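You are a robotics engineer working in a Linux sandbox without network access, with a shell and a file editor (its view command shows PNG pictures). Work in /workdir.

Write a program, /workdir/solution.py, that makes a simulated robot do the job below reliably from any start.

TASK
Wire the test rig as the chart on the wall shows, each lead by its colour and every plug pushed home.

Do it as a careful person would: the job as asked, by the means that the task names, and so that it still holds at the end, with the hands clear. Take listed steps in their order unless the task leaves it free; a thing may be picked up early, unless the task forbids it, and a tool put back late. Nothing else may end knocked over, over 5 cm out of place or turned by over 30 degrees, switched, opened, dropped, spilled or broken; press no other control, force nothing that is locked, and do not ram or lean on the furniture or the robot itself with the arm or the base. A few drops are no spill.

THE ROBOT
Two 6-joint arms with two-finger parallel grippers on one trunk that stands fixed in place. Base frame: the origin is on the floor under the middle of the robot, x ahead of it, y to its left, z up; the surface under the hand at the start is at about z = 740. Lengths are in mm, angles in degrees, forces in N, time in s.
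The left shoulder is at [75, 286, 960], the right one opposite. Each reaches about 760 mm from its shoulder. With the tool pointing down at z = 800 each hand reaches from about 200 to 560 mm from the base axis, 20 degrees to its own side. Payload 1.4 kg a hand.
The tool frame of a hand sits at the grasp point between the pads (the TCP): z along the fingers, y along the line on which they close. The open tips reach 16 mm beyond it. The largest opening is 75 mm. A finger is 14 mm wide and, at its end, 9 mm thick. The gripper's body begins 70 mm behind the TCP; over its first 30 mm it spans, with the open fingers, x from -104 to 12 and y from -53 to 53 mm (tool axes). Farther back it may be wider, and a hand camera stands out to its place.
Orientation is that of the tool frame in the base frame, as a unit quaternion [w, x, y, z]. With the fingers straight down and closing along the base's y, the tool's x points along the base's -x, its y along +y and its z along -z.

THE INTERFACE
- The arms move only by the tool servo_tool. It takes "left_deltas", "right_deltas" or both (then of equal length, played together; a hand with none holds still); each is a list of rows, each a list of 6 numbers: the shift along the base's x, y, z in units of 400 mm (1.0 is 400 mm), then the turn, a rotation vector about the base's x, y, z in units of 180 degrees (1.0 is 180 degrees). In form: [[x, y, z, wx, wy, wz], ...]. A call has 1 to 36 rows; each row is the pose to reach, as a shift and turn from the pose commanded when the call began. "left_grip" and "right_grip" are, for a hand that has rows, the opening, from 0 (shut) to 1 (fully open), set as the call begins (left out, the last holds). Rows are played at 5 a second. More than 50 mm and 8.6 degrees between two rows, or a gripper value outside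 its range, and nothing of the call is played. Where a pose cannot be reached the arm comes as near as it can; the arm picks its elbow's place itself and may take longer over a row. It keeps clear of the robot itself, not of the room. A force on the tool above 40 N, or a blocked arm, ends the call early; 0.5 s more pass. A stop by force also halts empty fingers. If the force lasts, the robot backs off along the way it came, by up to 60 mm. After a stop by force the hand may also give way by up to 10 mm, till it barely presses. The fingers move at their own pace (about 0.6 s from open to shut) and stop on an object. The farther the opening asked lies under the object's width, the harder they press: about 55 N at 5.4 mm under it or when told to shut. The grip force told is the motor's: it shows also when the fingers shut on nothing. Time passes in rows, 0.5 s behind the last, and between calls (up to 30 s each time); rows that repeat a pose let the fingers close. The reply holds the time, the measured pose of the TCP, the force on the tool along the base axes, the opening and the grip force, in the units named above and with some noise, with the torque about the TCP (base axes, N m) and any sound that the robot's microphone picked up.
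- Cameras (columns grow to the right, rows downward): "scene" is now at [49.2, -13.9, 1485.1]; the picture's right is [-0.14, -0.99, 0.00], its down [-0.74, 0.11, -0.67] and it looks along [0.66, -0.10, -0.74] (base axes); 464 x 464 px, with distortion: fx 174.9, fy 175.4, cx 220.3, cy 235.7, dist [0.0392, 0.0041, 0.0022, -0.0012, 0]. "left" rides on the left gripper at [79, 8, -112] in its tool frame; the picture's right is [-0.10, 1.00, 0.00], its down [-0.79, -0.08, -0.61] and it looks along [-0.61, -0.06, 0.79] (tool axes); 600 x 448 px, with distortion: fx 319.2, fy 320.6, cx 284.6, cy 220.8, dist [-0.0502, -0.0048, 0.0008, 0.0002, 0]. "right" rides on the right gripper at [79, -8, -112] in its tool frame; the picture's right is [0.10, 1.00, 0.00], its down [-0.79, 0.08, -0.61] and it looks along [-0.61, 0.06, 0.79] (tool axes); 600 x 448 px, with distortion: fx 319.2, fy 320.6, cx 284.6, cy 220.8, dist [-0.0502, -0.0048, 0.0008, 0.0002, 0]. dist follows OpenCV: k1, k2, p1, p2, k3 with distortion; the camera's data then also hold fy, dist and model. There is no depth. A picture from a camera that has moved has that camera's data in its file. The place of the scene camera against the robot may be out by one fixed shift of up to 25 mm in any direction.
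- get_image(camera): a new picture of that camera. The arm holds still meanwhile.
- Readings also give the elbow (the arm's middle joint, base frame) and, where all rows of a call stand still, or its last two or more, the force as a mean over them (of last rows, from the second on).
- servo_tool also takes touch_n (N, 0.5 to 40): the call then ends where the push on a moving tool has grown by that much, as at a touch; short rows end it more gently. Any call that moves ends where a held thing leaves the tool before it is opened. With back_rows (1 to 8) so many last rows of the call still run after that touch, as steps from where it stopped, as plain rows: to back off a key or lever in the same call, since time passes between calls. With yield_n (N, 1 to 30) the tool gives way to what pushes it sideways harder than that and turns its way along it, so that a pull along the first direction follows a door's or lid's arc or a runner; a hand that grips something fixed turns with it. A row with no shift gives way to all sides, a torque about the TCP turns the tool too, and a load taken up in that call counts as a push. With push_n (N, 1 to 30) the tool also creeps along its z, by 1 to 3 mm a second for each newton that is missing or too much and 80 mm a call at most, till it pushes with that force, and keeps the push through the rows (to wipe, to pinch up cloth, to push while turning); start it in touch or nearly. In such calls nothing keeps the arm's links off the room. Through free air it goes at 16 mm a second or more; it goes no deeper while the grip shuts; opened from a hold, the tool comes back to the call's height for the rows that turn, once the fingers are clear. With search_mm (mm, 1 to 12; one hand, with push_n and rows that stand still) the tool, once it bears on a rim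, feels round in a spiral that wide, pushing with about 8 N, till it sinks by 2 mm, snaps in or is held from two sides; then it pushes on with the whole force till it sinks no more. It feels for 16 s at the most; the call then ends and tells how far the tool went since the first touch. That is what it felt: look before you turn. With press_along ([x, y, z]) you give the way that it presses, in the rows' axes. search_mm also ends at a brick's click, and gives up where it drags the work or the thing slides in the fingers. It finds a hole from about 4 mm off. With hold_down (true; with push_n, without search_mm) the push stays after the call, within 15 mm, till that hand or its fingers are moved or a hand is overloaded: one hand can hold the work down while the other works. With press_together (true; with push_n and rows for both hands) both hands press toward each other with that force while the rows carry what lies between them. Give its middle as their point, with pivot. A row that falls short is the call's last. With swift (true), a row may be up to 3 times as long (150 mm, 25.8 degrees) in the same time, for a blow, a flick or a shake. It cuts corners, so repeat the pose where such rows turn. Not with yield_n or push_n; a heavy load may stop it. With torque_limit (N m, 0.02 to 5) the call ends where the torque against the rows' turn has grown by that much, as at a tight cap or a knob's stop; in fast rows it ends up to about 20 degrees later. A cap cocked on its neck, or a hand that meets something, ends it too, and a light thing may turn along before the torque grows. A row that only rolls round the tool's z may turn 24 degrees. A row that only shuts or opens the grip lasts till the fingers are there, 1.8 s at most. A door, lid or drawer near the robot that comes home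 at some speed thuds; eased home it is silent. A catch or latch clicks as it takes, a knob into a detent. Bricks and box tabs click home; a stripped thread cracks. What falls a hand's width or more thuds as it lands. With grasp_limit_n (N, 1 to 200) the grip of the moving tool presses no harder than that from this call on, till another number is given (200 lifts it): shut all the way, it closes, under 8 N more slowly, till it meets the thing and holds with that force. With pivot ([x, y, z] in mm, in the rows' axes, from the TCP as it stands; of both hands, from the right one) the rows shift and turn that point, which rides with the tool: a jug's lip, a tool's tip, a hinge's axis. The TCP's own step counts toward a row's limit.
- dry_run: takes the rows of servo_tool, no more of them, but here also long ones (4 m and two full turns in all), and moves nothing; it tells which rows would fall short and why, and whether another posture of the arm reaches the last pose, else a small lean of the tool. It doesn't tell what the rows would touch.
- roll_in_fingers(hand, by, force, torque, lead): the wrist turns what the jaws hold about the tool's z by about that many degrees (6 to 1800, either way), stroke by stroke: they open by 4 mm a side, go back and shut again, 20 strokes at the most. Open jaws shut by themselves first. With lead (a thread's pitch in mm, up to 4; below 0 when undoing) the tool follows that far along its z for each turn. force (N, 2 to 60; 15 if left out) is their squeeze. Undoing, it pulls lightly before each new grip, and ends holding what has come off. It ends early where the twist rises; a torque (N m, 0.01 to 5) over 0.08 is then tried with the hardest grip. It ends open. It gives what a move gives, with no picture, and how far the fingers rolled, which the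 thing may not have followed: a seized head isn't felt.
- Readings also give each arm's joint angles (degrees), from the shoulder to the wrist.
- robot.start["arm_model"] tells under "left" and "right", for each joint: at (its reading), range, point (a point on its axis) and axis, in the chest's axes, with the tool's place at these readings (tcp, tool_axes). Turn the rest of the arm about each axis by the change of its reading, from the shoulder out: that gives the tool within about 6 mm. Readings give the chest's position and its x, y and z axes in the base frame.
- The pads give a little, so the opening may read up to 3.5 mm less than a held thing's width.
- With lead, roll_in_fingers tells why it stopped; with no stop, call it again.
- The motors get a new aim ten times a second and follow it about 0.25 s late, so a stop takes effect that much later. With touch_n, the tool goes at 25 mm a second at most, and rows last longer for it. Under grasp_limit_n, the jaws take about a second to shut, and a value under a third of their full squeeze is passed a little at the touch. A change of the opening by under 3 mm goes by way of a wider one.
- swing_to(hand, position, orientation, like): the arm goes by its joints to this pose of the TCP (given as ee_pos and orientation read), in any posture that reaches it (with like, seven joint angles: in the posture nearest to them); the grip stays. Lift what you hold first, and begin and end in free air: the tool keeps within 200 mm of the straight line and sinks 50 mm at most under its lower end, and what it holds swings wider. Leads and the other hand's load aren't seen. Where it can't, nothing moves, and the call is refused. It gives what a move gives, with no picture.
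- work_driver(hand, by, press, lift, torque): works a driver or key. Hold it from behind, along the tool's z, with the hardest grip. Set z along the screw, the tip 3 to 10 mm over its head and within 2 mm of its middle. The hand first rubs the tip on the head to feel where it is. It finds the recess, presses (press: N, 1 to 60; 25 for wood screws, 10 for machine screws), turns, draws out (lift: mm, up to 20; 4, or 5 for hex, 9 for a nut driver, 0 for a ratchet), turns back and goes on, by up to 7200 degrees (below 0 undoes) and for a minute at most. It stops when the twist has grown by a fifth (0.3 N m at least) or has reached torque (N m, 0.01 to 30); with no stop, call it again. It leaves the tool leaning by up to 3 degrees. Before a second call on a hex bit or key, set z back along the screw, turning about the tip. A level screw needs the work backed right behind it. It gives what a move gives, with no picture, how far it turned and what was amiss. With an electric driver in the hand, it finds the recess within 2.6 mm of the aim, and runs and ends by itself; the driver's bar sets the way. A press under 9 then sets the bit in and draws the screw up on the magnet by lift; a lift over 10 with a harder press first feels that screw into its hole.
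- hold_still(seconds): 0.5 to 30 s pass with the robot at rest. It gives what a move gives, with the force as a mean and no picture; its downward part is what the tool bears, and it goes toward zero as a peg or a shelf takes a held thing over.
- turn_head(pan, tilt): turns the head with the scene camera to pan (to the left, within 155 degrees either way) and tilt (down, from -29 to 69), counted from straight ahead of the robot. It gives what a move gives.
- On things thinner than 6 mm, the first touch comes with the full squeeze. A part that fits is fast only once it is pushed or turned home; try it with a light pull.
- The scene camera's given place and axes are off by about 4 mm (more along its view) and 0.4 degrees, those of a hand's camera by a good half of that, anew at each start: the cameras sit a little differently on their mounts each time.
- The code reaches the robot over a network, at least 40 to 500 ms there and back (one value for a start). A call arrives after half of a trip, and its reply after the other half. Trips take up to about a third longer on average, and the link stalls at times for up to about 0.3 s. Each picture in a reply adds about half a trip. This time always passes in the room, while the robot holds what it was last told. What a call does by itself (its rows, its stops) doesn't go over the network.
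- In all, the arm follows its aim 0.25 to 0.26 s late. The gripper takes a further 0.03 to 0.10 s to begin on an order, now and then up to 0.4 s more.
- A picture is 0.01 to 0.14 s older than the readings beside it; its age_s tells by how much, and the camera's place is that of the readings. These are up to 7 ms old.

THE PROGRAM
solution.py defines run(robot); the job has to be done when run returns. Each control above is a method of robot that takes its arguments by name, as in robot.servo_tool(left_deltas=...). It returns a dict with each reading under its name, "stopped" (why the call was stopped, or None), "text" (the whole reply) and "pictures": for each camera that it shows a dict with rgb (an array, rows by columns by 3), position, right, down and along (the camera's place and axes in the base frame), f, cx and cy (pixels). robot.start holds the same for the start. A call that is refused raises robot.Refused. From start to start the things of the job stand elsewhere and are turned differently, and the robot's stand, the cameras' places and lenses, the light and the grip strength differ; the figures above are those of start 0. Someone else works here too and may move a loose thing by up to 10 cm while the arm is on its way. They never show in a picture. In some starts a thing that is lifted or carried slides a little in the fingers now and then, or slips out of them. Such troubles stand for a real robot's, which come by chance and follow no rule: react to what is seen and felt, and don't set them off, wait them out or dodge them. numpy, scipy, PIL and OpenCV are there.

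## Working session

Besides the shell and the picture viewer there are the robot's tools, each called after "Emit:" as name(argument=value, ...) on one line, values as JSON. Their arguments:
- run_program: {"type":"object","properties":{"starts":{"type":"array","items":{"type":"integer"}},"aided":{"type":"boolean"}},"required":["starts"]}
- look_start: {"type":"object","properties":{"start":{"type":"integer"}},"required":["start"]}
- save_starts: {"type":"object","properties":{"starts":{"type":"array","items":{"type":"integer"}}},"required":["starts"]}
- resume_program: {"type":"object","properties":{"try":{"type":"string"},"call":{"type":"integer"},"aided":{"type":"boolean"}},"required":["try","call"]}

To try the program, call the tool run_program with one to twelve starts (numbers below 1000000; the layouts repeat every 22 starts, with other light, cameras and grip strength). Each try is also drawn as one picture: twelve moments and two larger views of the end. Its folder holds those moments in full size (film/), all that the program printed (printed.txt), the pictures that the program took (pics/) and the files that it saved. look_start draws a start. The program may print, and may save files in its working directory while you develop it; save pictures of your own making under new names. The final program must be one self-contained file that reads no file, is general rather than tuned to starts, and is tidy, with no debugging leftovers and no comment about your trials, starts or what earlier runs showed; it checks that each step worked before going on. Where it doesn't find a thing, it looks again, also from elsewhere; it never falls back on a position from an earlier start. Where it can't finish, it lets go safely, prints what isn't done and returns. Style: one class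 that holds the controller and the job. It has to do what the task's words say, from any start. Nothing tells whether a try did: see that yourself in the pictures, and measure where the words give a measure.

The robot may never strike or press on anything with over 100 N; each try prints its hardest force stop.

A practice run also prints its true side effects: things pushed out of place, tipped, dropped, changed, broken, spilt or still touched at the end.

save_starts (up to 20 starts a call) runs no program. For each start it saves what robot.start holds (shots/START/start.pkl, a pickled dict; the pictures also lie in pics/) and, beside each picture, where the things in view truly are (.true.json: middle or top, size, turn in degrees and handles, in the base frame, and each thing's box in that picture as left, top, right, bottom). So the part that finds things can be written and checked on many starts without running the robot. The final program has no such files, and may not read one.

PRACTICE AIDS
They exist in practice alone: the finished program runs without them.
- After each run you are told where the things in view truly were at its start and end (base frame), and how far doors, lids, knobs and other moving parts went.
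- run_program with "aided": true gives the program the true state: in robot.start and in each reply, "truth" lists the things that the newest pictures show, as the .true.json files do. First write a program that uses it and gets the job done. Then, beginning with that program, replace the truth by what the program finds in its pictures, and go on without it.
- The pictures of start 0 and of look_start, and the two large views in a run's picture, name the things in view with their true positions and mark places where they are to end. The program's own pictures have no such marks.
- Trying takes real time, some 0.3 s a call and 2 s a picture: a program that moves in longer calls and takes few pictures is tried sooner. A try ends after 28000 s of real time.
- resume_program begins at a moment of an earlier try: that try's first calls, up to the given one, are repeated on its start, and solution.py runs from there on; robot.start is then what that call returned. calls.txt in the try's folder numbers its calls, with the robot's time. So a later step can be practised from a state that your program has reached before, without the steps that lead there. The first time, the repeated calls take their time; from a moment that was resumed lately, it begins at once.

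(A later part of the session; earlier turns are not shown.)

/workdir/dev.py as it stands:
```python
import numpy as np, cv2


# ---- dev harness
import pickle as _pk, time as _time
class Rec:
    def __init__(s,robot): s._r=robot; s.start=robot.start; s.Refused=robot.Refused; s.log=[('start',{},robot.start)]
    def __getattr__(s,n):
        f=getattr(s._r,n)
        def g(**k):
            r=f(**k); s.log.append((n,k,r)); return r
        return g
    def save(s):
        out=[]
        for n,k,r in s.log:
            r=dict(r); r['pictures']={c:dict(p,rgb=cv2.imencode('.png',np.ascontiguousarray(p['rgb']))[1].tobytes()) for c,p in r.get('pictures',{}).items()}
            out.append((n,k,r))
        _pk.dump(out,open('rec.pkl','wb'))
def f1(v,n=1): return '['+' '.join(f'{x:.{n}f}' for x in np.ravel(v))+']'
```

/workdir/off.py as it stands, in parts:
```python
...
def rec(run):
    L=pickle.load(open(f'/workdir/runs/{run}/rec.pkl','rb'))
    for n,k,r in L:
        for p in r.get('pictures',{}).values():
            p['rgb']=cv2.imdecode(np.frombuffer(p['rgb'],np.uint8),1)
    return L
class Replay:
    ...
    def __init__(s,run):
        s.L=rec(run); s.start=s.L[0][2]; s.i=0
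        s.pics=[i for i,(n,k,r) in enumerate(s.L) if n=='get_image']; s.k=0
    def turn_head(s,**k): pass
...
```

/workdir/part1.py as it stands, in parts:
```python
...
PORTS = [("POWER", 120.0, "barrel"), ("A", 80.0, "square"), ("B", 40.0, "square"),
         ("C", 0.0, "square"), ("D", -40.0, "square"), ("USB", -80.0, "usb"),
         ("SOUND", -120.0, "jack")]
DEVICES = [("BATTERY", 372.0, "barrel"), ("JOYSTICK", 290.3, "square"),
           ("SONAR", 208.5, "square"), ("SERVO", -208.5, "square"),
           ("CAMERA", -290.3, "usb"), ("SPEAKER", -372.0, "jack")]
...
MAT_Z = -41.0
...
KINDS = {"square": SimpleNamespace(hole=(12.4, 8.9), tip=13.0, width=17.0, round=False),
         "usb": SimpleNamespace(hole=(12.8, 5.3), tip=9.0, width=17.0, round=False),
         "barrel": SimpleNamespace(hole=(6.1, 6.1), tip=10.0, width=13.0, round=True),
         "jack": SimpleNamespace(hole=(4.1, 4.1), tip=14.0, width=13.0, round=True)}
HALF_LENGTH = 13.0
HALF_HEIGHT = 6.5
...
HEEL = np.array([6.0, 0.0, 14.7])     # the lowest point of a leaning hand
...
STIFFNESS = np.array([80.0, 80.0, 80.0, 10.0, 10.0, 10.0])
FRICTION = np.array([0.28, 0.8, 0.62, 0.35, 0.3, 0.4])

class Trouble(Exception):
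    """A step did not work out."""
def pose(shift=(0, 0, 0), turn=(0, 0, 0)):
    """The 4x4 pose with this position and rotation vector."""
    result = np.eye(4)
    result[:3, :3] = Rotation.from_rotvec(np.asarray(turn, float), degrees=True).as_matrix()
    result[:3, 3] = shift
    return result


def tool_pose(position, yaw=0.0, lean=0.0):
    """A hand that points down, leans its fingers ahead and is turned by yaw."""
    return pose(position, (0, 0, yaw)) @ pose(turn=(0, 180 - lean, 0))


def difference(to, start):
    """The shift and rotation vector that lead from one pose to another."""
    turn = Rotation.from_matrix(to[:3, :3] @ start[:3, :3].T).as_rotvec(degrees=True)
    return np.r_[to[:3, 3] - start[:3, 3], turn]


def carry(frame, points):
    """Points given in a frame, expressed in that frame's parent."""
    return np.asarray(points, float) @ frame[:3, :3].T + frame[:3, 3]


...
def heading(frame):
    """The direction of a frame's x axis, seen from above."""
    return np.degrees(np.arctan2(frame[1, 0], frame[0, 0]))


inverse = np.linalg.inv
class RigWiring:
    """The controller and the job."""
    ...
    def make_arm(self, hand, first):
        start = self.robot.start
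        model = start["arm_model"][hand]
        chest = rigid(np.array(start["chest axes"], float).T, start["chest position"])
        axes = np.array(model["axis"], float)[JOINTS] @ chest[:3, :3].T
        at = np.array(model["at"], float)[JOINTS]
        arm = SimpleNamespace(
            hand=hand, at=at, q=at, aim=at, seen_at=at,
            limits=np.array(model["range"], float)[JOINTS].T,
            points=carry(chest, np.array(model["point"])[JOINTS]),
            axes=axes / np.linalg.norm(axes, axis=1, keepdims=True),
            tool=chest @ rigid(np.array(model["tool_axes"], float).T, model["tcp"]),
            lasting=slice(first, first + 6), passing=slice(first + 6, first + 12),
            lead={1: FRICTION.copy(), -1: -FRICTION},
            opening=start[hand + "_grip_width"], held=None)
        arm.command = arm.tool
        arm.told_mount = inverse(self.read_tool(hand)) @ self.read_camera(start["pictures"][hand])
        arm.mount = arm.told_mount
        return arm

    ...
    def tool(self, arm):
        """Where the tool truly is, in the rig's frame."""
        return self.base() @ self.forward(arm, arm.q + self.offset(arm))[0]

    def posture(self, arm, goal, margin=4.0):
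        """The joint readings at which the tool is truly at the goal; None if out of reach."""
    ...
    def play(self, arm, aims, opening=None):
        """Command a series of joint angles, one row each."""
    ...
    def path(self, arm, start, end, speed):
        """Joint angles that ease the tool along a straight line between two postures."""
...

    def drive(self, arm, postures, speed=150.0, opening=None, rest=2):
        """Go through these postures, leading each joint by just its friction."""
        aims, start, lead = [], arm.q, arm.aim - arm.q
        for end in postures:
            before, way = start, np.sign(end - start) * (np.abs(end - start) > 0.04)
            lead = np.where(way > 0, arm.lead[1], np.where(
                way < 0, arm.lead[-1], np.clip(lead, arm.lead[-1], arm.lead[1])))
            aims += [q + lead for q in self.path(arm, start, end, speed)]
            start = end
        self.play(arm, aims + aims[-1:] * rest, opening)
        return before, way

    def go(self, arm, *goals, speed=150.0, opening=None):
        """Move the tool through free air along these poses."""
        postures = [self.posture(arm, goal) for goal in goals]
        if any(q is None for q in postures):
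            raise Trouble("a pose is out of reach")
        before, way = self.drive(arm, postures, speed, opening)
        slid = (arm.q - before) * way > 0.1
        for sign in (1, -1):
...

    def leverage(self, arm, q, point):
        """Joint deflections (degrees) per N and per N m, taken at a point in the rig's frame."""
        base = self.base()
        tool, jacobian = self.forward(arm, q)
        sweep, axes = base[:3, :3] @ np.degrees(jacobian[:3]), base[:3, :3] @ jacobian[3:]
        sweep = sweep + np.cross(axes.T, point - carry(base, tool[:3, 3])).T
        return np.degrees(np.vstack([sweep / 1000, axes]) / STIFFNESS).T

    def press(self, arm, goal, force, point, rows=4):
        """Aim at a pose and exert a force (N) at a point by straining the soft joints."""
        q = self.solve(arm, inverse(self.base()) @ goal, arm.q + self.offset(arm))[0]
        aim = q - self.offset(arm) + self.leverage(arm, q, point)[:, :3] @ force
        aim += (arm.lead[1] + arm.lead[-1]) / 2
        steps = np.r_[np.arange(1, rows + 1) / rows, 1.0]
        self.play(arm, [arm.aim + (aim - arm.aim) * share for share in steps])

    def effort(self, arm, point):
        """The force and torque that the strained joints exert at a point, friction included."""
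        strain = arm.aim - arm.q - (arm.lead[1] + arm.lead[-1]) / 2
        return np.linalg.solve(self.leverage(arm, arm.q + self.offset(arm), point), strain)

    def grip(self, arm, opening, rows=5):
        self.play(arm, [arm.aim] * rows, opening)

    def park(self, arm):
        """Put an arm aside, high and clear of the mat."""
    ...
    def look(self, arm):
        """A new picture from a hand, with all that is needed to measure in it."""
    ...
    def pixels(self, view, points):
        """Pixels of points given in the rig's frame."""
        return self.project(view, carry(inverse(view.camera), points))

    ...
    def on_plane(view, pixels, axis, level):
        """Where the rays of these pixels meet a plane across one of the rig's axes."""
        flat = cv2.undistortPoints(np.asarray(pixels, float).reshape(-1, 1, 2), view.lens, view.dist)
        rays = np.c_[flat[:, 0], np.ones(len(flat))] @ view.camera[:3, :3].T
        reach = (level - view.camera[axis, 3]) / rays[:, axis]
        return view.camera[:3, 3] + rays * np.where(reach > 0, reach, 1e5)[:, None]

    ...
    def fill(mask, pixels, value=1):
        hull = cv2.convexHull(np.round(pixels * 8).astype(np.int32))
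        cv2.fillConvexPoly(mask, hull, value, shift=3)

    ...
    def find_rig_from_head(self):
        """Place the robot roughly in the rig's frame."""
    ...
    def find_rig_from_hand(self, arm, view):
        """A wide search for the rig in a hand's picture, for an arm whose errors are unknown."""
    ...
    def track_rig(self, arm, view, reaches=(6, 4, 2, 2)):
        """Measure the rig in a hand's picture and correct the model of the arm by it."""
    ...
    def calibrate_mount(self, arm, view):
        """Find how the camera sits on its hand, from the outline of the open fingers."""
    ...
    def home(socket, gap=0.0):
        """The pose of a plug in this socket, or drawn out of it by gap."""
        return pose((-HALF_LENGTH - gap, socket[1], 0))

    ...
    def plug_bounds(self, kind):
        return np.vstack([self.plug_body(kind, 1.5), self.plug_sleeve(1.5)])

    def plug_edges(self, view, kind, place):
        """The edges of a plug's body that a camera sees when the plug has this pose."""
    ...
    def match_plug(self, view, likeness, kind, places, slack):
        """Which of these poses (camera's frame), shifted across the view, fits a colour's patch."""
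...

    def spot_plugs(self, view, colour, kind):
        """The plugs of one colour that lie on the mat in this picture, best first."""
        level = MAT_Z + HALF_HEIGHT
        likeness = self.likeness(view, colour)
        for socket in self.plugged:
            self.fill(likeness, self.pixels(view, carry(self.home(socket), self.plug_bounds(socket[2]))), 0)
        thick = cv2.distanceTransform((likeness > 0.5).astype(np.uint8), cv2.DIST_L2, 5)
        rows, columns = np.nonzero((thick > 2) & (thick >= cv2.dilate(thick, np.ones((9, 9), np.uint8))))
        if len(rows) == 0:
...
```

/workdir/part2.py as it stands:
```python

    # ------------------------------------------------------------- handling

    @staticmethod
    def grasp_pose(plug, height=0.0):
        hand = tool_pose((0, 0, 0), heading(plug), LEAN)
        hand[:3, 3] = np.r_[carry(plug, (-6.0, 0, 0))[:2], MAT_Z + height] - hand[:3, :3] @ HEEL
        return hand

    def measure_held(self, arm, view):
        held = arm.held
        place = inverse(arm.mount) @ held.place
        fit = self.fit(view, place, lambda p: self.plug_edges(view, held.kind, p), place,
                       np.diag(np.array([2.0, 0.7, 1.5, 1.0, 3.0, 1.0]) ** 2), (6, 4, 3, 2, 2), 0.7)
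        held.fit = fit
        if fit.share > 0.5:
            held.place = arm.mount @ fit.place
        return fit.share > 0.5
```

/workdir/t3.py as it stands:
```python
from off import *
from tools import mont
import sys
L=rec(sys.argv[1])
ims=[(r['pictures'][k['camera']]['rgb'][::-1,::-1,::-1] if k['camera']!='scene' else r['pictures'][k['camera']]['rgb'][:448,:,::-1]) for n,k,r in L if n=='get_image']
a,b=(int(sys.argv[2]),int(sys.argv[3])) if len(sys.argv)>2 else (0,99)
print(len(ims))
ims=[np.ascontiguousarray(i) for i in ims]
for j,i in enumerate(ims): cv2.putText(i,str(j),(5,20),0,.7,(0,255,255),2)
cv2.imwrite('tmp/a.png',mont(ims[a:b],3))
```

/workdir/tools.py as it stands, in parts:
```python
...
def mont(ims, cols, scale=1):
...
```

```bash
cd /workdir && cat runs/010_start0/A.txt
```

```text
  0.1  -0.01  0.02  0.03  0.01 -0.00 -0.01  |   -0.23  0.59 -0.54 -0.55  0.73 -0.08
  0.2   0.03  0.16  0.26 -0.06  0.23 -0.06  |   -0.22  0.55 -0.40 -0.38  0.59  0.07
  0.3   0.01  0.10  0.20 -0.16  0.31  0.00  |   -0.15  0.71 -0.56 -0.18  0.62  0.11
  0.4   0.02  0.14  0.20 -0.20  0.31  0.01  |   -0.11  0.76 -0.66 -0.04  0.71  0.20
  0.5   0.01  0.16  0.23 -0.19  0.31  0.01  |   -0.05  0.85 -0.74  0.05  0.81  0.30
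  0.6   0.01  0.16  0.23 -0.19  0.31  0.01  |   -0.00  0.95 -0.84  0.15  0.91  0.40
  0.7   0.10  0.52  0.60  0.04  0.65  0.52  |   -0.03  0.69 -0.56  0.02  0.67 -0.01
  0.8   0.12  0.67  0.74  0.17  0.68  0.44  |   -0.00  0.63 -0.52 -0.01  0.75  0.17
  0.9   0.12  0.67  0.74  0.17  0.68  0.44  |    0.05  0.73 -0.62  0.09  0.85  0.27
  1.0   0.07  0.88  0.84  0.05  0.66  0.40  |    0.14  0.63 -0.63  0.31  0.97  0.41
  1.1   0.13  0.96  0.99  0.04  0.74  0.42  |    0.13  0.65 -0.57  0.42  0.98  0.49
  1.2   0.13  0.96  1.03  0.07  0.73  0.42  |    0.19  0.74 -0.64  0.49  1.09  0.60
  1.3   0.32  1.24  1.40  0.42  1.63  0.90  |    0.05  0.57 -0.36  0.24  0.29  0.22
  1.4   0.33  1.39  1.63  0.49  1.64  0.91  |    0.08  0.51 -0.24  0.27  0.38  0.30
  1.5   0.36  1.52  1.63  0.48  1.60  0.97  |    0.10  0.49 -0.33  0.38  0.52  0.34
  1.4   0.30  1.51  1.59  0.43  1.57  0.92  |    0.11  0.39 -0.27  0.33  0.45  0.29
  1.3   0.32  1.55  1.63  0.44  1.58  0.94  |    0.04  0.26 -0.13  0.22  0.34  0.17
  1.2   0.32  1.54  1.63  0.46  1.58  0.94  |   -0.01  0.17 -0.03  0.10  0.24  0.07
  1.1   0.23  1.61  1.79  0.43  1.62  0.93  |    0.04  0.00  0.23  0.03  0.10 -0.02
  1.0   0.22  1.58  1.78  0.43  1.62  0.92  |   -0.00 -0.08  0.31 -0.07  0.01 -0.11
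  0.9   0.18  1.57  1.75  0.43  1.63  1.00  |   -0.02 -0.16  0.39 -0.17 -0.10 -0.29
  0.8   0.17  1.57  1.73  0.40  1.62  0.99  |   -0.06 -0.26  0.46 -0.24 -0.20 -0.38
  0.7   0.20  1.51  1.60  0.20  1.63  0.75  |   -0.14 -0.30  0.43 -0.14 -0.31 -0.24
  0.6   0.02  1.48  1.64  0.37  1.59  0.61  |   -0.01 -0.37  0.57 -0.41 -0.37 -0.20
  0.5   0.07  1.50  1.63  0.36  1.61  0.65  |   -0.11 -0.50  0.67 -0.50 -0.49 -0.34
  0.4   0.07  1.50  1.63  0.36  1.61  0.65  |   -0.16 -0.60  0.77 -0.60 -0.59 -0.44
  0.3   0.02  1.51  1.62  0.27  1.29  0.43  |   -0.15 -0.71  0.86 -0.61 -0.37 -0.32
  0.2   0.01  1.50  1.60  0.25  1.28  0.42  |   -0.19 -0.80  0.94 -0.69 -0.46 -0.41
  0.1  -0.02  1.46  1.50  0.19  1.27  0.40  |   -0.22 -0.86  0.94 -0.73 -0.55 -0.49
 -0.0   0.01  1.41  0.97 -0.31  1.23  0.19  |   -0.29 -0.90  0.51 -0.33 -0.60 -0.38
 -0.1  -0.02  1.38  0.93 -0.34  1.22  0.17  |   -0.32 -0.98  0.57 -0.40 -0.69 -0.46
 -0.2  -0.07  1.27  0.88 -0.35  1.09  0.13  |   -0.32 -0.97  0.62 -0.49 -0.67 -0.52
 -0.3  -0.09  1.30  0.94 -0.29  1.15 -0.02  |   -0.35 -1.10  0.78 -0.65 -0.83 -0.47
 -0.4  -0.34  0.96  0.52 -0.61  0.45 -0.25  |   -0.14 -0.85  0.46 -0.43 -0.23 -0.33
 -0.5  -0.40  0.95  0.49 -0.64  0.43 -0.31  |   -0.13 -0.94  0.53 -0.50 -0.30 -0.38
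 -0.6  -0.41  0.94  0.47 -0.66  0.42 -0.32  |   -0.17 -1.03  0.61 -0.58 -0.40 -0.47
 -0.7  -0.38  0.57  0.25 -0.66  0.39 -0.31  |   -0.26 -0.77  0.49 -0.68 -0.47 -0.58
 -0.8  -0.37  0.55  0.18 -0.72  0.37 -0.41  |   -0.32 -0.84  0.52 -0.72 -0.55 -0.58
 -0.9  -0.38  0.54  0.16 -0.74  0.36 -0.42  |   -0.36 -0.93  0.60 -0.80 -0.64 -0.67
 -1.0  -0.49  0.25 -0.22 -1.26  0.15 -0.91  |   -0.30 -0.74  0.32 -0.38 -0.53 -0.28
 -1.1  -0.47  0.10 -0.61 -1.61  0.26 -0.82  |   -0.37 -0.70  0.03 -0.13 -0.74 -0.47
 -1.2  -0.48  0.09 -0.63 -1.63  0.26 -0.83  |   -0.41 -0.79  0.11 -0.21 -0.84 -0.56
 -1.3  -0.75  0.07 -0.41 -1.46 -0.41 -1.05  |   -0.19 -0.86  0.43 -0.48 -0.27 -0.44
 -1.4  -0.82 -0.25 -0.86 -1.79 -0.52 -1.25  |   -0.17 -0.65  0.08 -0.25 -0.26 -0.34
 -1.5  -0.80 -0.14 -0.64 -1.51 -0.44 -1.10  |   -0.23 -0.86  0.40 -0.63 -0.44 -0.59
 -1.4  -0.83 -0.26 -0.88 -1.81 -0.52 -1.26  |   -0.16 -0.64  0.06 -0.23 -0.25 -0.33
 -1.3  -0.80 -0.25 -0.87 -1.79 -0.51 -1.23  |   -0.13 -0.54 -0.03 -0.15 -0.17 -0.26
 -1.2  -0.81 -0.24 -0.84 -1.78 -0.51 -1.24  |   -0.08 -0.46 -0.10 -0.06 -0.06 -0.15
 -1.1  -0.67 -0.18 -0.72 -1.63 -0.35 -1.12  |   -0.17 -0.42 -0.09 -0.11 -0.13 -0.17
 -1.0  -0.69 -0.16 -0.72 -1.65 -0.36 -1.14  |   -0.10 -0.33 -0.19  0.01 -0.02 -0.05
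 -0.9  -0.69 -0.17 -0.72 -1.63 -0.36 -1.14  |   -0.05 -0.22 -0.28  0.09  0.08  0.05
 -0.8  -0.69 -0.17 -0.72 -1.63 -0.36 -1.14  |   -0.00 -0.12 -0.38  0.19  0.18  0.15
 -0.7  -0.60 -0.16 -0.69 -1.61 -0.34 -1.18  |   -0.04 -0.04 -0.45  0.27  0.27  0.29
 -0.6  -0.67 -0.24 -0.52 -1.15 -0.43 -0.95  |    0.09  0.14 -0.39 -0.09  0.45  0.16
 -0.5  -0.60 -0.11 -0.37 -1.07 -0.41 -0.88  |    0.07  0.12 -0.33 -0.07  0.53  0.19
 -0.4  -0.60 -0.12 -0.37 -1.10 -0.39 -0.89  |    0.12  0.23 -0.44  0.06  0.61  0.30
 -0.3  -0.50 -0.11 -0.38 -1.11  0.08 -0.79  |    0.07  0.31 -0.54  0.17  0.24  0.30
 -0.2  -0.51 -0.10 -0.34 -1.08  0.08 -0.80  |    0.13  0.41 -0.61  0.24  0.35  0.41
 -0.1  -0.46 -0.09 -0.04 -0.92  0.13 -0.55  |    0.13  0.49 -0.40  0.18  0.39  0.26
  0.0  -0.45 -0.09 -0.01 -0.90  0.14 -0.54  |    0.17  0.59 -0.47  0.26  0.49  0.35
  0.1  -0.45 -0.09 -0.01 -0.90  0.14 -0.54  |    0.22  0.69 -0.57  0.36  0.59  0.45
  0.2  -0.39 -0.12 -0.12 -1.06  0.43 -0.34  |    0.21  0.83 -0.78  0.62  0.40  0.35
  0.3  -0.34 -0.08 -0.03 -0.92  0.58 -0.18  |    0.20  0.88 -0.79  0.58  0.34  0.30
  0.4  -0.34  0.30  0.52 -0.14  0.42  0.09  |    0.25  0.61 -0.35 -0.10  0.60  0.13
  0.5  -0.33  0.30  0.54 -0.11  0.43  0.10  |    0.29  0.71 -0.42 -0.03  0.70  0.22
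  0.6  -0.26  0.35  0.64 -0.05  0.46  0.16  |    0.27  0.76 -0.43  0.01  0.76  0.25
  0.7  -0.22  0.53  0.56 -0.21  0.56  0.20  |    0.28  0.68 -0.60  0.27  0.76  0.32
hold   -0.16  0.58  0.66 -0.15  0.58  0.25
d2  -0.09 -0.09 -0.26 -0.09 -0.04 -0.04  -2.12  0.58 -2.25  0.25  0.34 -0.04
d2  -0.04  0.04 -0.23 -0.18  0.08 -0.00  -1.90  0.62 -1.18  0.14  0.34 -0.07
d2  -0.15 -0.46  0.01  0.00  0.18 -0.15  -1.74 -1.08 -3.76  0.03  0.45 -0.11
d2  -0.03 -0.21  0.22 -0.08  0.06  0.06   0.19 -0.59 -0.72  0.03  0.09 -0.11
d2  -0.06 -0.05 -0.26  0.13  0.10  0.01  -1.35 -0.00 -1.68  0.03  0.20 -0.11
d2  -0.09 -0.13  0.31 -0.19 -0.06 -0.08   0.35 -1.08  0.35 -0.00 -0.02 -0.00
d2  -0.10 -0.20  0.06 -0.21  0.03 -0.05  -1.30 -0.34 -1.67  0.14  0.31 -0.07
d2  -0.08 -0.24  0.26 -0.02 -0.05 -0.07   0.45 -1.02 -0.58  0.00 -0.02  0.00
d1  -0.04 -0.22  0.08  0.14 -0.06 -0.14   0.31 -0.50 -1.18 -0.04 -0.02  0.11
d1   0.00 -0.20 -0.07 -0.22  0.09  0.13  -1.58  0.89 -2.40  0.29  0.45 -0.15
d1  -0.06  0.05 -0.12 -0.00  0.05  0.04  -0.83 -0.13 -0.31  0.03  0.09 -0.11
d1  -0.12 -0.08  0.09 -0.20  0.06 -0.06  -1.03 -0.85 -0.56  0.03  0.20 -0.11
d1  -0.02 -0.04 -0.37  0.24  0.11  0.04  -1.41  0.36 -2.00  0.03  0.20 -0.11
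d1  -0.07  0.05  0.12 -0.23  0.07  0.14  -0.45 -0.53  0.67  0.07  0.09 -0.22
d1  -0.07 -0.16 -0.40  0.05  0.05  0.06  -2.57  0.87 -3.45  0.29  0.45 -0.15
d1   0.01  0.24 -0.55  0.39  0.09  0.00  -1.04  0.54 -0.44 -0.11 -0.02 -0.03
d3  -0.00 -0.18 -0.14  0.09 -0.00 -0.04  -0.80  0.51 -2.12  0.11  0.20  0.03
d3  -0.21 -0.32 -0.14  0.13 -0.14  0.01  -1.64 -0.56 -3.05  0.29  0.20 -0.15
d3  -0.13 -0.46  0.24 -0.17  0.04 -0.09  -0.92 -0.90 -2.80  0.14  0.34 -0.07
d3  -0.25  0.26 -0.76  0.10  0.01 -0.08  -4.08  0.12 -1.81  0.18  0.34 -0.18
d3  -0.02 -0.09 -0.09  0.01  0.12  0.04  -0.83  0.01 -1.24  0.03  0.20 -0.11
d3  -0.09  0.07 -0.42  0.20 -0.07  0.02  -1.58  0.41 -1.33  0.14  0.09 -0.07
d3  -0.09 -0.35  0.11  0.15  0.03  0.01  -0.10 -0.95 -2.09  0.03  0.09 -0.11
d3   0.01  0.07 -0.44  0.21  0.13  0.06  -1.53  0.73 -1.56  0.03  0.20 -0.11
```

```bash
cd /workdir && python3 - <<'EOF'
s=open('part1.py').read()
s=s.replace("FRICTION = np.array([0.28, 0.8, 0.62, 0.35, 0.3, 0.4])","FRICTION = np.array([0.24, 0.65, 0.5, 0.25, 0.38, 0.25])")
s=s.replace("lead={1: FRICTION.copy(), -1: -FRICTION},","sag=np.zeros(6),")
a=s.index("    def drive(self"); b=s.index("    def leverage(self")
s=s[:a]+'''    def drive(self, arm, postures, speed=150.0, opening=None, rest=2):
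        """Go through these postures, leading each joint by just its friction."""
        aims, start, lead = [], arm.q, arm.aim - arm.q - arm.sag
        for end in postures:
            way = np.sign(end - start) * (np.abs(end - start) > 0.08)
            lead = np.where(way == 0, np.clip(lead, -FRICTION, FRICTION), way * FRICTION)
            aims += [q + lead + arm.sag for q in self.path(arm, start, end, speed)]
            far, start = np.abs(end - start) > 1.0, end
        self.play(arm, aims + aims[-1:] * rest, opening)
        arm.sag += 0.2 * far * np.clip(postures[-1] - arm.q, -0.4, 0.4)

    def go(self, arm, *goals, speed=150.0, opening=None):
        """Move the tool through free air along these poses."""
        postures = [self.posture(arm, goal) for goal in goals]
        if any(q is None for q in postures):
            raise Trouble("a pose is out of reach")
        self.drive(arm, postures, speed, opening)

'''+s[b:]
s=s.replace("aim += (arm.lead[1] + arm.lead[-1]) / 2","aim += arm.sag").replace("strain = arm.aim - arm.q - (arm.lead[1] + arm.lead[-1]) / 2","strain = arm.aim - arm.q - arm.sag")
a=s.index("    def spot_plugs(self")
s=s[:a]+'''    def lying_plug(self, view, likeness, kind, point, yaws, slack):
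        """The plug that lies on the mat near this point with one of these yaws, if any."""
        places = [inverse(view.camera) @ pose(point, (0, 0, yaw)) for yaw in yaws]
        score, place = self.match_plug(view, likeness, kind, places, slack)
        if score < 0.5:
            return None
        place = view.camera @ place
        place[:3, 3] = self.on_plane(view, self.pixels(view, place[:3, 3]), 2, point[2])[0]
        place = inverse(view.camera) @ place
        fit = self.fit(view, place, lambda p: self.plug_edges(view, kind, p), place,
                       np.diag(np.array([5, 5, 1.5, 1.0, 2.0, 10]) ** 2), (4, 3, 2, 2), 0.7)
        return SimpleNamespace(place=view.camera @ fit.place, score=score + 0.3 * fit.share, fit=fit)

    def spot_plugs(self, view, colour, kind):
        """The plugs of one colour that lie on the mat in this picture, best first."""
        likeness = self.likeness(view, colour)
        for socket in self.plugged:
            self.fill(likeness, self.pixels(view, carry(self.home(socket), self.plug_bounds(socket[2]))), 0)
        thick = cv2.distanceTransform((likeness > 0.5).astype(np.uint8), cv2.DIST_L2, 5)
        rows, columns = np.nonzero((thick > 2) & (thick >= cv2.dilate(thick, np.ones((9, 9), np.uint8))))
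        if len(rows) == 0:
            return []
        points = self.on_plane(view, np.c_[columns, rows], 2, MAT_Z + HALF_HEIGHT)
        radius = thick[rows, columns] * carry(inverse(view.camera), points)[:, 2] / view.lens[0, 0]
        on_mat = (points[:, 0] < -14) & (points[:, 0] > -480) & (np.abs(points[:, 1]) < 530)
        found, tried = [], []
        for i in np.argsort(-radius):
            if not (on_mat[i] and 4.0 < radius[i] < 14) or len(tried) > 5 \\
                    or any(np.linalg.norm(points[i] - other) < 12 for other in tried):
                continue
            tried.append(points[i])
            plug = self.lying_plug(view, likeness, kind, points[i], range(0, 360, 12), 9.0)
            if plug and all(np.linalg.norm(plug.place[:3, 3] - other.place[:3, 3]) > 12 for other in found):
                found.append(plug)
        return sorted(found, key=lambda plug: -plug.score)
'''
open('part1.py','w').write(s)
EOF
cat > job2.py <<'EOF'

KIND=dict(red='barrel',blue='square',yellow='square',green='square',white='usb',purple='jack')
SOCK={s[0]:s for s in PORTS+DEVICES}
def run(robot):
    rec=Rec(robot); w=RigWiring(rec)
    try:
        w.state[:4]=(-530,80,-778,0)
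        for a in w.arms.values(): w.park(a)
        w.find_rig_from_head()
        colour='blue'; socket=SOCK['SONAR']; kind=socket[2]; s=int(np.sign(socket[1])); h_='left' if s>0 else 'right'; a=w.arms[h_]
        w.go(a,tool_pose((-220,170*s,150),0,0),speed=200.); v=w.look(a); w.calibrate_mount(a,v)
        w.go(a,tool_pose((-150,40*s,150),0,40),speed=200.,opening=0); v=w.look(a); print('rig',w.find_rig_from_hand(a,v))
        w.go(a,tool_pose((-250,280*s,160),0,0),speed=200.); v=w.look(a); w.track_rig(a,v)
        plug=max(w.spot_plugs(v,colour,kind),key=lambda p:p.place[1,3]*s).place
        w.go(a,w.grasp_pose(plug,120),opening=32)
        for h in (50,15,0):
            g=w.grasp_pose(plug,h+plug[2,3]-MAT_Z-HALF_HEIGHT); w.go(a,g,speed=60.)
            v=w.look(a)
            p=w.lying_plug(v,w.likeness(v,colour),kind,plug[:3,3],heading(plug)+np.arange(-12,13,6),10)
            plug=p.place; print('   plug',f1(difference(plug,np.eye(4))),round(p.score,2),round(p.fit.share,2),'heel',f1(carry(inverse(plug)@w.tool(a),HEEL)))
        w.grip(a,0,7); print('width',a.opening,w.reply[h_+'_finger_force'])
        a.held=SimpleNamespace(kind=kind,place=inverse(w.tool(a))@plug); p0=a.held.place
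        def meas():
            v=w.look(a); t=w.track_rig(a,v); m=w.measure_held(a,v)
            print('   track',t,round(v.rig.share,2),v.rig.count,f1(v.rig.change),'held',m,round(a.held.fit.share,2),f1(difference(inverse(p0)@a.held.place,np.eye(4))),'w',a.opening)
        def tipat(): 
            P=w.tool(a)@a.held.place; return np.r_[carry(P,(HALF_LENGTH+tip,0,0))-(0,socket[1],0),difference(P,np.eye(4))[3:]]
        meas()
        w.go(a,pose((0,0,70))@w.tool(a),speed=80.); meas()
        tip=KINDS[kind].tip
        for gap in (60,25):
            w.go(a,w.home(socket,gap+tip)@inverse(a.held.place),speed=100. if gap>30 else 40.); meas()
        for off in ((0,0),(2,0),(0,2),(0,-2),(-3,0),(0,0)):
            O=pose((0,*off))
            w.go(a,O@w.home(socket,25+tip)@inverse(a.held.place),speed=40.)
            w.go(a,O@w.home(socket,3+tip)@inverse(a.held.place),speed=30.); meas()
            print('off',off,'tip',f1(tipat()))
            for gap in (tip-1,tip-4,tip-8,0):
                w.go(a,O@w.home(socket,gap)@inverse(a.held.place),speed=20.)
                print('  in',gap,f1(tipat()),'effort',f1(w.effort(a,np.array([0,socket[1],0]))))
            if tipat()[0]>3:
                for F in (2,4,6,8,10,12,6,0,-3,-6,-9):
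                    w.press(a,w.home(socket)@inverse(a.held.place),np.array([F,0,0.]),np.array([0,socket[1],0]))
                    print('  F',F,f1(tipat()),'effort',f1(w.effort(a,np.array([0,socket[1],0]))),w.reply[h_+'_ft_force'],[l for l in w.reply['text'].split('\n') if 'sound' in l.lower() or 'click' in l.lower()])
                    if F==0: meas()
                    if tipat()[0]<tip-6 and F<0: break
                if tipat()[0]>tip-3: break
        w.press(a,w.home(socket)@inverse(a.held.place),np.array([0,0,0.]),np.array([0,socket[1],0]))
        w.grip(a,26,5); a.held=None; w.plugged[socket]=colour; v=w.look(a)
        w.go(a,pose((-10,0,30))@w.tool(a),speed=60.); v=w.look(a)
        w.go(a,tool_pose((-60,socket[1],70),0,20)); v=w.look(a)
        w.go(a,tool_pose((-200,socket[1],150),0,0)); v=w.look(a)
    except Trouble as e: print('TROUBLE',e)
    finally: rec.save()
EOF
cat part1.py part2.py dev.py job2.py > solution.py
```

```text
(no output)
```

Emit:
run_program(starts=[0])

```text
start 0: the program ran to its end; ended at 126 s after 75 calls; force stops 0; side effects: none; picture: runs/011_start0/film.png
truly, at the start (base frame, mm): red lead middle [342.0, 127.0, 743.0]; red plug middle [334.0, 302.0, 746.0], turned 2.0 degrees; red plug middle [350.0, -47.0, 746.0], turned -178.0 degrees; yellow lead middle [383.0, 130.0, 743.0]; yellow plug middle [369.0, 306.0, 746.0], turned 5.0 degrees; yellow plug middle [397.0, -46.0, 746.0], turned -175.0 degrees; blue lead middle [479.0, 110.0, 743.0]; blue plug middle [479.0, 286.0, 746.0], turned 0.0 degrees; blue plug middle [478.0, -67.0, 746.0], turned 180.0 degrees; green lead middle [313.0, -274.0, 743.0]; green plug middle [295.0, -98.0, 746.0], turned 6.0 degrees; green plug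 middle [330.0, -450.0, 746.0], turned -174.0 degrees; white lead middle [394.0, -335.0, 743.0]; white plug middle [411.0, -161.0, 746.0], turned -6.0 degrees; white plug middle [377.0, -509.0, 746.0], turned 174.0 degrees; purple lead middle [457.0, -314.0, 743.0]
truly, at the end (base frame, mm): red lead middle [342.0, 127.0, 743.0]; red plug middle [334.0, 302.0, 746.0], turned 2.0 degrees; red plug middle [350.0, -47.0, 746.0], turned -178.0 degrees; yellow lead middle [383.0, 130.0, 743.0]; yellow plug middle [369.0, 306.0, 746.0], turned 5.0 degrees; yellow plug middle [397.0, -46.0, 746.0], turned -175.0 degrees; blue lead middle [427.0, 39.0, 743.0]; blue plug middle [528.0, 132.0, 748.0], turned -80.0 degrees; blue plug middle [484.0, -91.0, 746.0], turned -127.0 degrees; green lead middle [313.0, -274.0, 743.0]; green plug middle [295.0, -98.0, 746.0], turned 6.0 degrees; green plug middle [330.0, -450.0, 746.0], turned -174.0 degrees; white lead middle [394.0, -335.0, 743.0]; white plug middle [411.0, -161.0, 746.0], turned -6.0 degrees; white plug middle [377.0, -509.0, 746.0], turned 174.0 degrees; purple lead middle [457.0, -314.0, 743.0]
.5 0.1 0.3 -0.0 -0.5]
  in 12.0 [0.4 -0.2 0.1 0.1 -0.0 -0.0] effort [8.2 -3.1 -1.3 0.6 1.9 0.4]
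  in 9.0 [1.8 0.1 -1.0 0.2 0.4 -0.1] effort [7.1 -2.3 -1.4 0.5 1.5 0.2]
  in 5.0 [2.1 -0.1 -3.7 0.1 1.4 -0.3] effort [6.2 -1.7 -1.6 0.4 1.0 0.1]
  in 0 [2.2 0.8 -6.1 0.8 2.6 -0.4] effort [3.0 0.6 -2.4 -0.1 -0.1 -0.1]
   track True 0.91 165 [0.1 0.1 0.0 0.0 -0.1 0.0] held True 0.55 [-0.9 -2.1 0.9 -0.1 -5.9 -1.5] w 15.5
off (2, 0) tip [-4.2 1.1 3.9 0.0 -4.2 -0.4]
  in 12.0 [0.8 1.5 1.5 -0.0 -0.4 0.2] effort [11.3 -4.2 -1.0 0.9 2.8 0.4]
  in 9.0 [1.9 2.0 -0.7 0.2 0.3 -0.3] effort [8.9 -3.1 -1.1 0.7 2.1 0.3]
  in 5.0 [1.9 2.3 -3.1 0.2 1.4 -0.3] effort [7.4 -2.4 -1.3 0.5 1.5 0.2]
  in 0 [2.5 3.2 -5.8 0.8 2.2 -0.5] effort [7.3 -1.7 -1.5 0.4 1.2 0.1]
   track True 0.87 149 [0.2 0.0 0.6 0.0 -0.0 0.0] held False 0.46 [-0.9 -2.1 0.9 -0.1 -5.9 -1.5] w 15.5
off (0, 2) tip [-2.4 0.7 3.2 0.2 0.1 -0.2]
  in 12.0 [1.4 -0.5 1.9 -0.1 -0.1 0.1] effort [6.5 -2.2 -1.0 0.5 1.5 0.2]
  in 9.0 [1.9 -0.5 0.8 0.0 0.5 0.0] effort [5.2 -1.2 -1.1 0.3 1.1 0.0]
  in 5.0 [2.4 -0.2 -1.0 0.1 1.1 -0.2] effort [8.0 -2.3 -1.3 0.6 1.6 0.2]
  in 0 [2.4 0.3 -2.4 0.7 2.1 -0.3] effort [7.9 -1.4 -2.0 0.4 1.3 0.1]
   track True 0.85 150 [0.3 0.2 -0.2 0.0 -0.0 0.0] held True 0.59 [-0.8 -2.1 0.9 -0.1 -6.3 -1.7] w 15.5
off (0, -2) tip [-2.3 -0.7 1.0 0.1 -0.7 -0.2]
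  in 12.0 [1.6 -0.8 -0.9 0.1 -0.0 -0.1] effort [3.8 -0.5 -1.4 0.1 0.8 -0.0]
  in 9.0 [1.9 -0.7 -2.5 0.0 0.5 -0.2] effort [6.4 -1.8 -1.5 0.4 1.3 0.1]
  in 5.0 [2.2 0.0 -3.8 0.3 1.2 -0.1] effort [6.9 -1.6 -2.0 0.4 1.2 0.1]
  in 0 [2.3 1.0 -7.1 0.8 2.1 -0.3] effort [9.3 -2.3 -1.7 0.6 1.7 0.2]
   track True 0.85 146 [0.1 -0.1 0.2 0.0 -0.0 -0.0] held True 0.57 [-1.0 -2.2 1.0 -0.1 -6.4 -2.0] w 15.5
off (-3, 0) tip [-2.4 -3.1 2.4 0.1 -0.4 -0.2]
  in 12.0 [1.6 -3.3 1.4 0.1 -0.2 -0.1] effort [7.6 -2.6 -1.2 0.6 1.8 0.3]
  in 9.0 [1.9 -2.7 0.3 0.0 0.3 0.0] effort [10.8 -4.2 -1.3 1.0 2.5 0.4]
  in 5.0 [2.0 -2.6 -2.1 0.4 1.1 -0.1] effort [9.2 -2.8 -1.4 0.6 2.0 0.2]
  in 0 [2.3 -2.9 -4.9 0.7 2.1 -0.6] effort [9.4 -2.4 -1.7 0.5 1.8 0.2]
   track True 0.88 146 [0.1 0.4 0.2 0.0 -0.0 0.0] held True 0.51 [-1.2 -2.1 1.1 -0.4 -6.2 -1.7] w 15.5
off (0, 0) tip [-1.1 -0.2 2.7 -0.2 -0.3 0.4]
  in 12.0 [0.0 0.6 2.0 0.0 -0.2 0.1] effort [14.0 -5.8 -1.4 1.3 3.4 0.5]
  in 9.0 [1.7 0.3 0.6 0.0 0.0 0.0] effort [14.3 -5.7 -0.9 1.3 3.5 0.5]
  in 5.0 [1.8 -0.3 -2.7 0.2 1.3 -0.1] effort [6.7 -1.5 -1.5 0.4 1.3 0.1]
  in 0 [2.2 0.2 -4.4 0.7 2.1 -0.5] effort [9.6 -2.5 -1.9 0.6 1.7 0.2]
```

```bash
cd /workdir && cat runs/011_start0/printed.txt | head -20; python3 t3.py 011_start0 4 16
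```

```text
rig True
   plug [-81.5 387.1 -37.4 -0.7 1.2 89.4] 1.04 0.88 heel [-10.7 -3.3 47.4]
   plug [-81.0 390.3 -38.0 -0.2 -0.2 89.2] 1.03 0.94 heel [-8.3 2.2 9.6]
   plug [-80.9 389.8 -37.9 0.5 -0.7 89.1] 0.87 0.91 heel [-7.3 1.8 -4.4]
width 15.5 54.9
   track False 0.65 22 [-3.1 -3.2 -1.4 -0.0 0.4 -0.4] held True 0.54 [-0.3 -1.7 -0.2 0.1 0.4 -0.5] w 15.5
   track False 0.3 13 [0.4 0.1 1.1 0.1 -0.1 -0.0] held True 0.6 [-0.3 -2.0 -0.3 0.2 -0.1 -0.8] w 15.5
   track True 0.94 216 [-1.5 0.0 -0.2 0.1 -0.5 -0.1] held False 0.49 [-0.3 -2.0 -0.3 0.2 -0.1 -0.8] w 15.6
   track True 0.91 192 [1.0 2.7 -0.4 0.1 -0.2 0.4] held True 0.62 [-0.8 -2.3 -0.3 -0.3 -1.4 -0.5] w 15.5
   track True 0.87 159 [0.2 0.1 0.0 0.1 -0.1 0.1] held True 0.6 [-0.8 -2.0 -0.3 -0.0 -1.4 -1.0] w 15.5
off (0, 0) tip [-3.7 -0.5 0.1 0.3 -0.0 -0.5]
  in 12.0 [0.4 -0.2 0.1 0.1 -0.0 -0.0] effort [8.2 -3.1 -1.3 0.6 1.9 0.4]
  in 9.0 [1.8 0.1 -1.0 0.2 0.4 -0.1] effort [7.1 -2.3 -1.4 0.5 1.5 0.2]
  in 5.0 [2.1 -0.1 -3.7 0.1 1.4 -0.3] effort [6.2 -1.7 -1.6 0.4 1.0 0.1]
  in 0 [2.2 0.8 -6.1 0.8 2.6 -0.4] effort [3.0 0.6 -2.4 -0.1 -0.1 -0.1]
   track True 0.91 165 [0.1 0.1 0.0 0.0 -0.1 0.0] held True 0.55 [-0.9 -2.1 0.9 -0.1 -5.9 -1.5] w 15.5
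off (2, 0) tip [-4.2 1.1 3.9 0.0 -4.2 -0.4]
  in 12.0 [0.8 1.5 1.5 -0.0 -0.4 0.2] effort [11.3 -4.2 -1.0 0.9 2.8 0.4]
  in 9.0 [1.9 2.0 -0.7 0.2 0.3 -0.3] effort [8.9 -3.1 -1.1 0.7 2.1 0.3]
  in 5.0 [1.9 2.3 -3.1 0.2 1.4 -0.3] effort [7.4 -2.4 -1.3 0.5 1.5 0.2]
21
```

View /workdir/tmp/a.png

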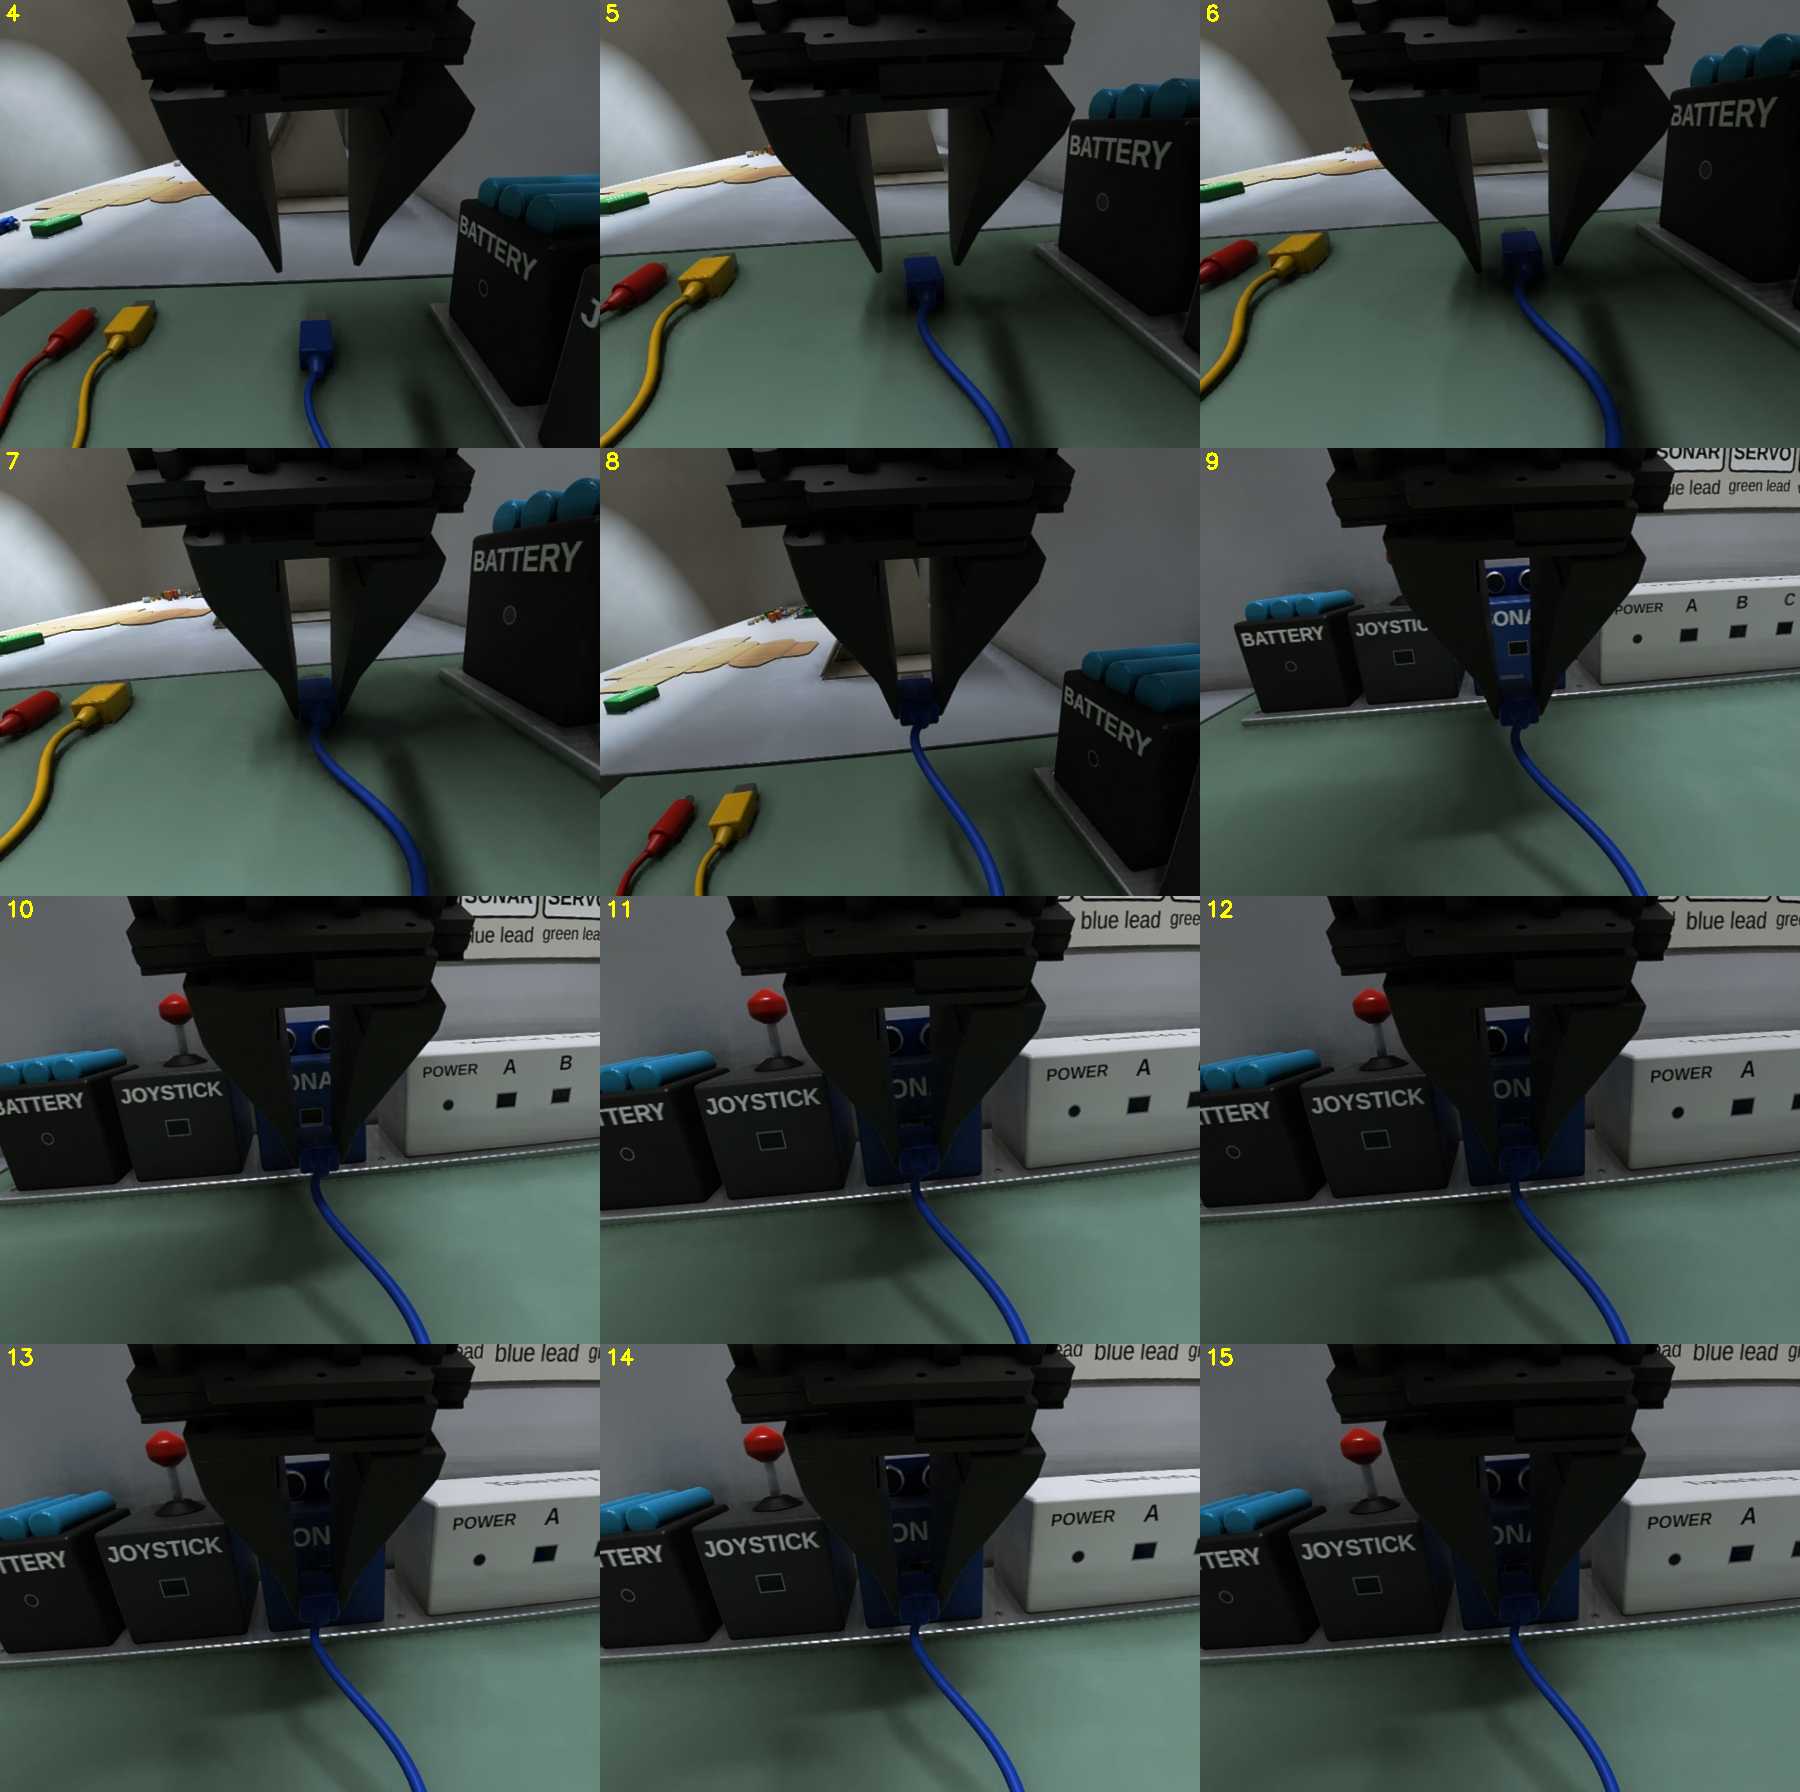

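```bash
cd /workdir && cat > t6.py <<'EOF'
from off import *
from tools import mont
L=rec(sys.argv[1]); idx=[int(i) for i in sys.argv[2].split(',')]
P=[r['pictures'][k['camera']] for n,k,r in L if n=='get_image']
ims=[]
for i in idx:
    im=P[i]['rgb'][::-1,::-1,::-1].astype(float); cx,cy=int(599-P[i]['cx']),int(447-P[i]['cy'])
    c=im[cy-35:cy+75,cx-50:cx+50]; c=(255*(c/np.percentile(c,99.5)).clip(0,1)**.6).astype(np.uint8)
    c=cv2.resize(c,None,fx=5,fy=5,interpolation=cv2.INTER_CUBIC); cv2.putText(c,str(i),(5,20),0,.7,(0,255,255),2); ims.append(c)
cv2.imwrite('tmp/a.png',mont(ims,4))
EOF
python3 t6.py 011_start0 6,7,8,9,10,11,12,13
```

```text
(no output)
```

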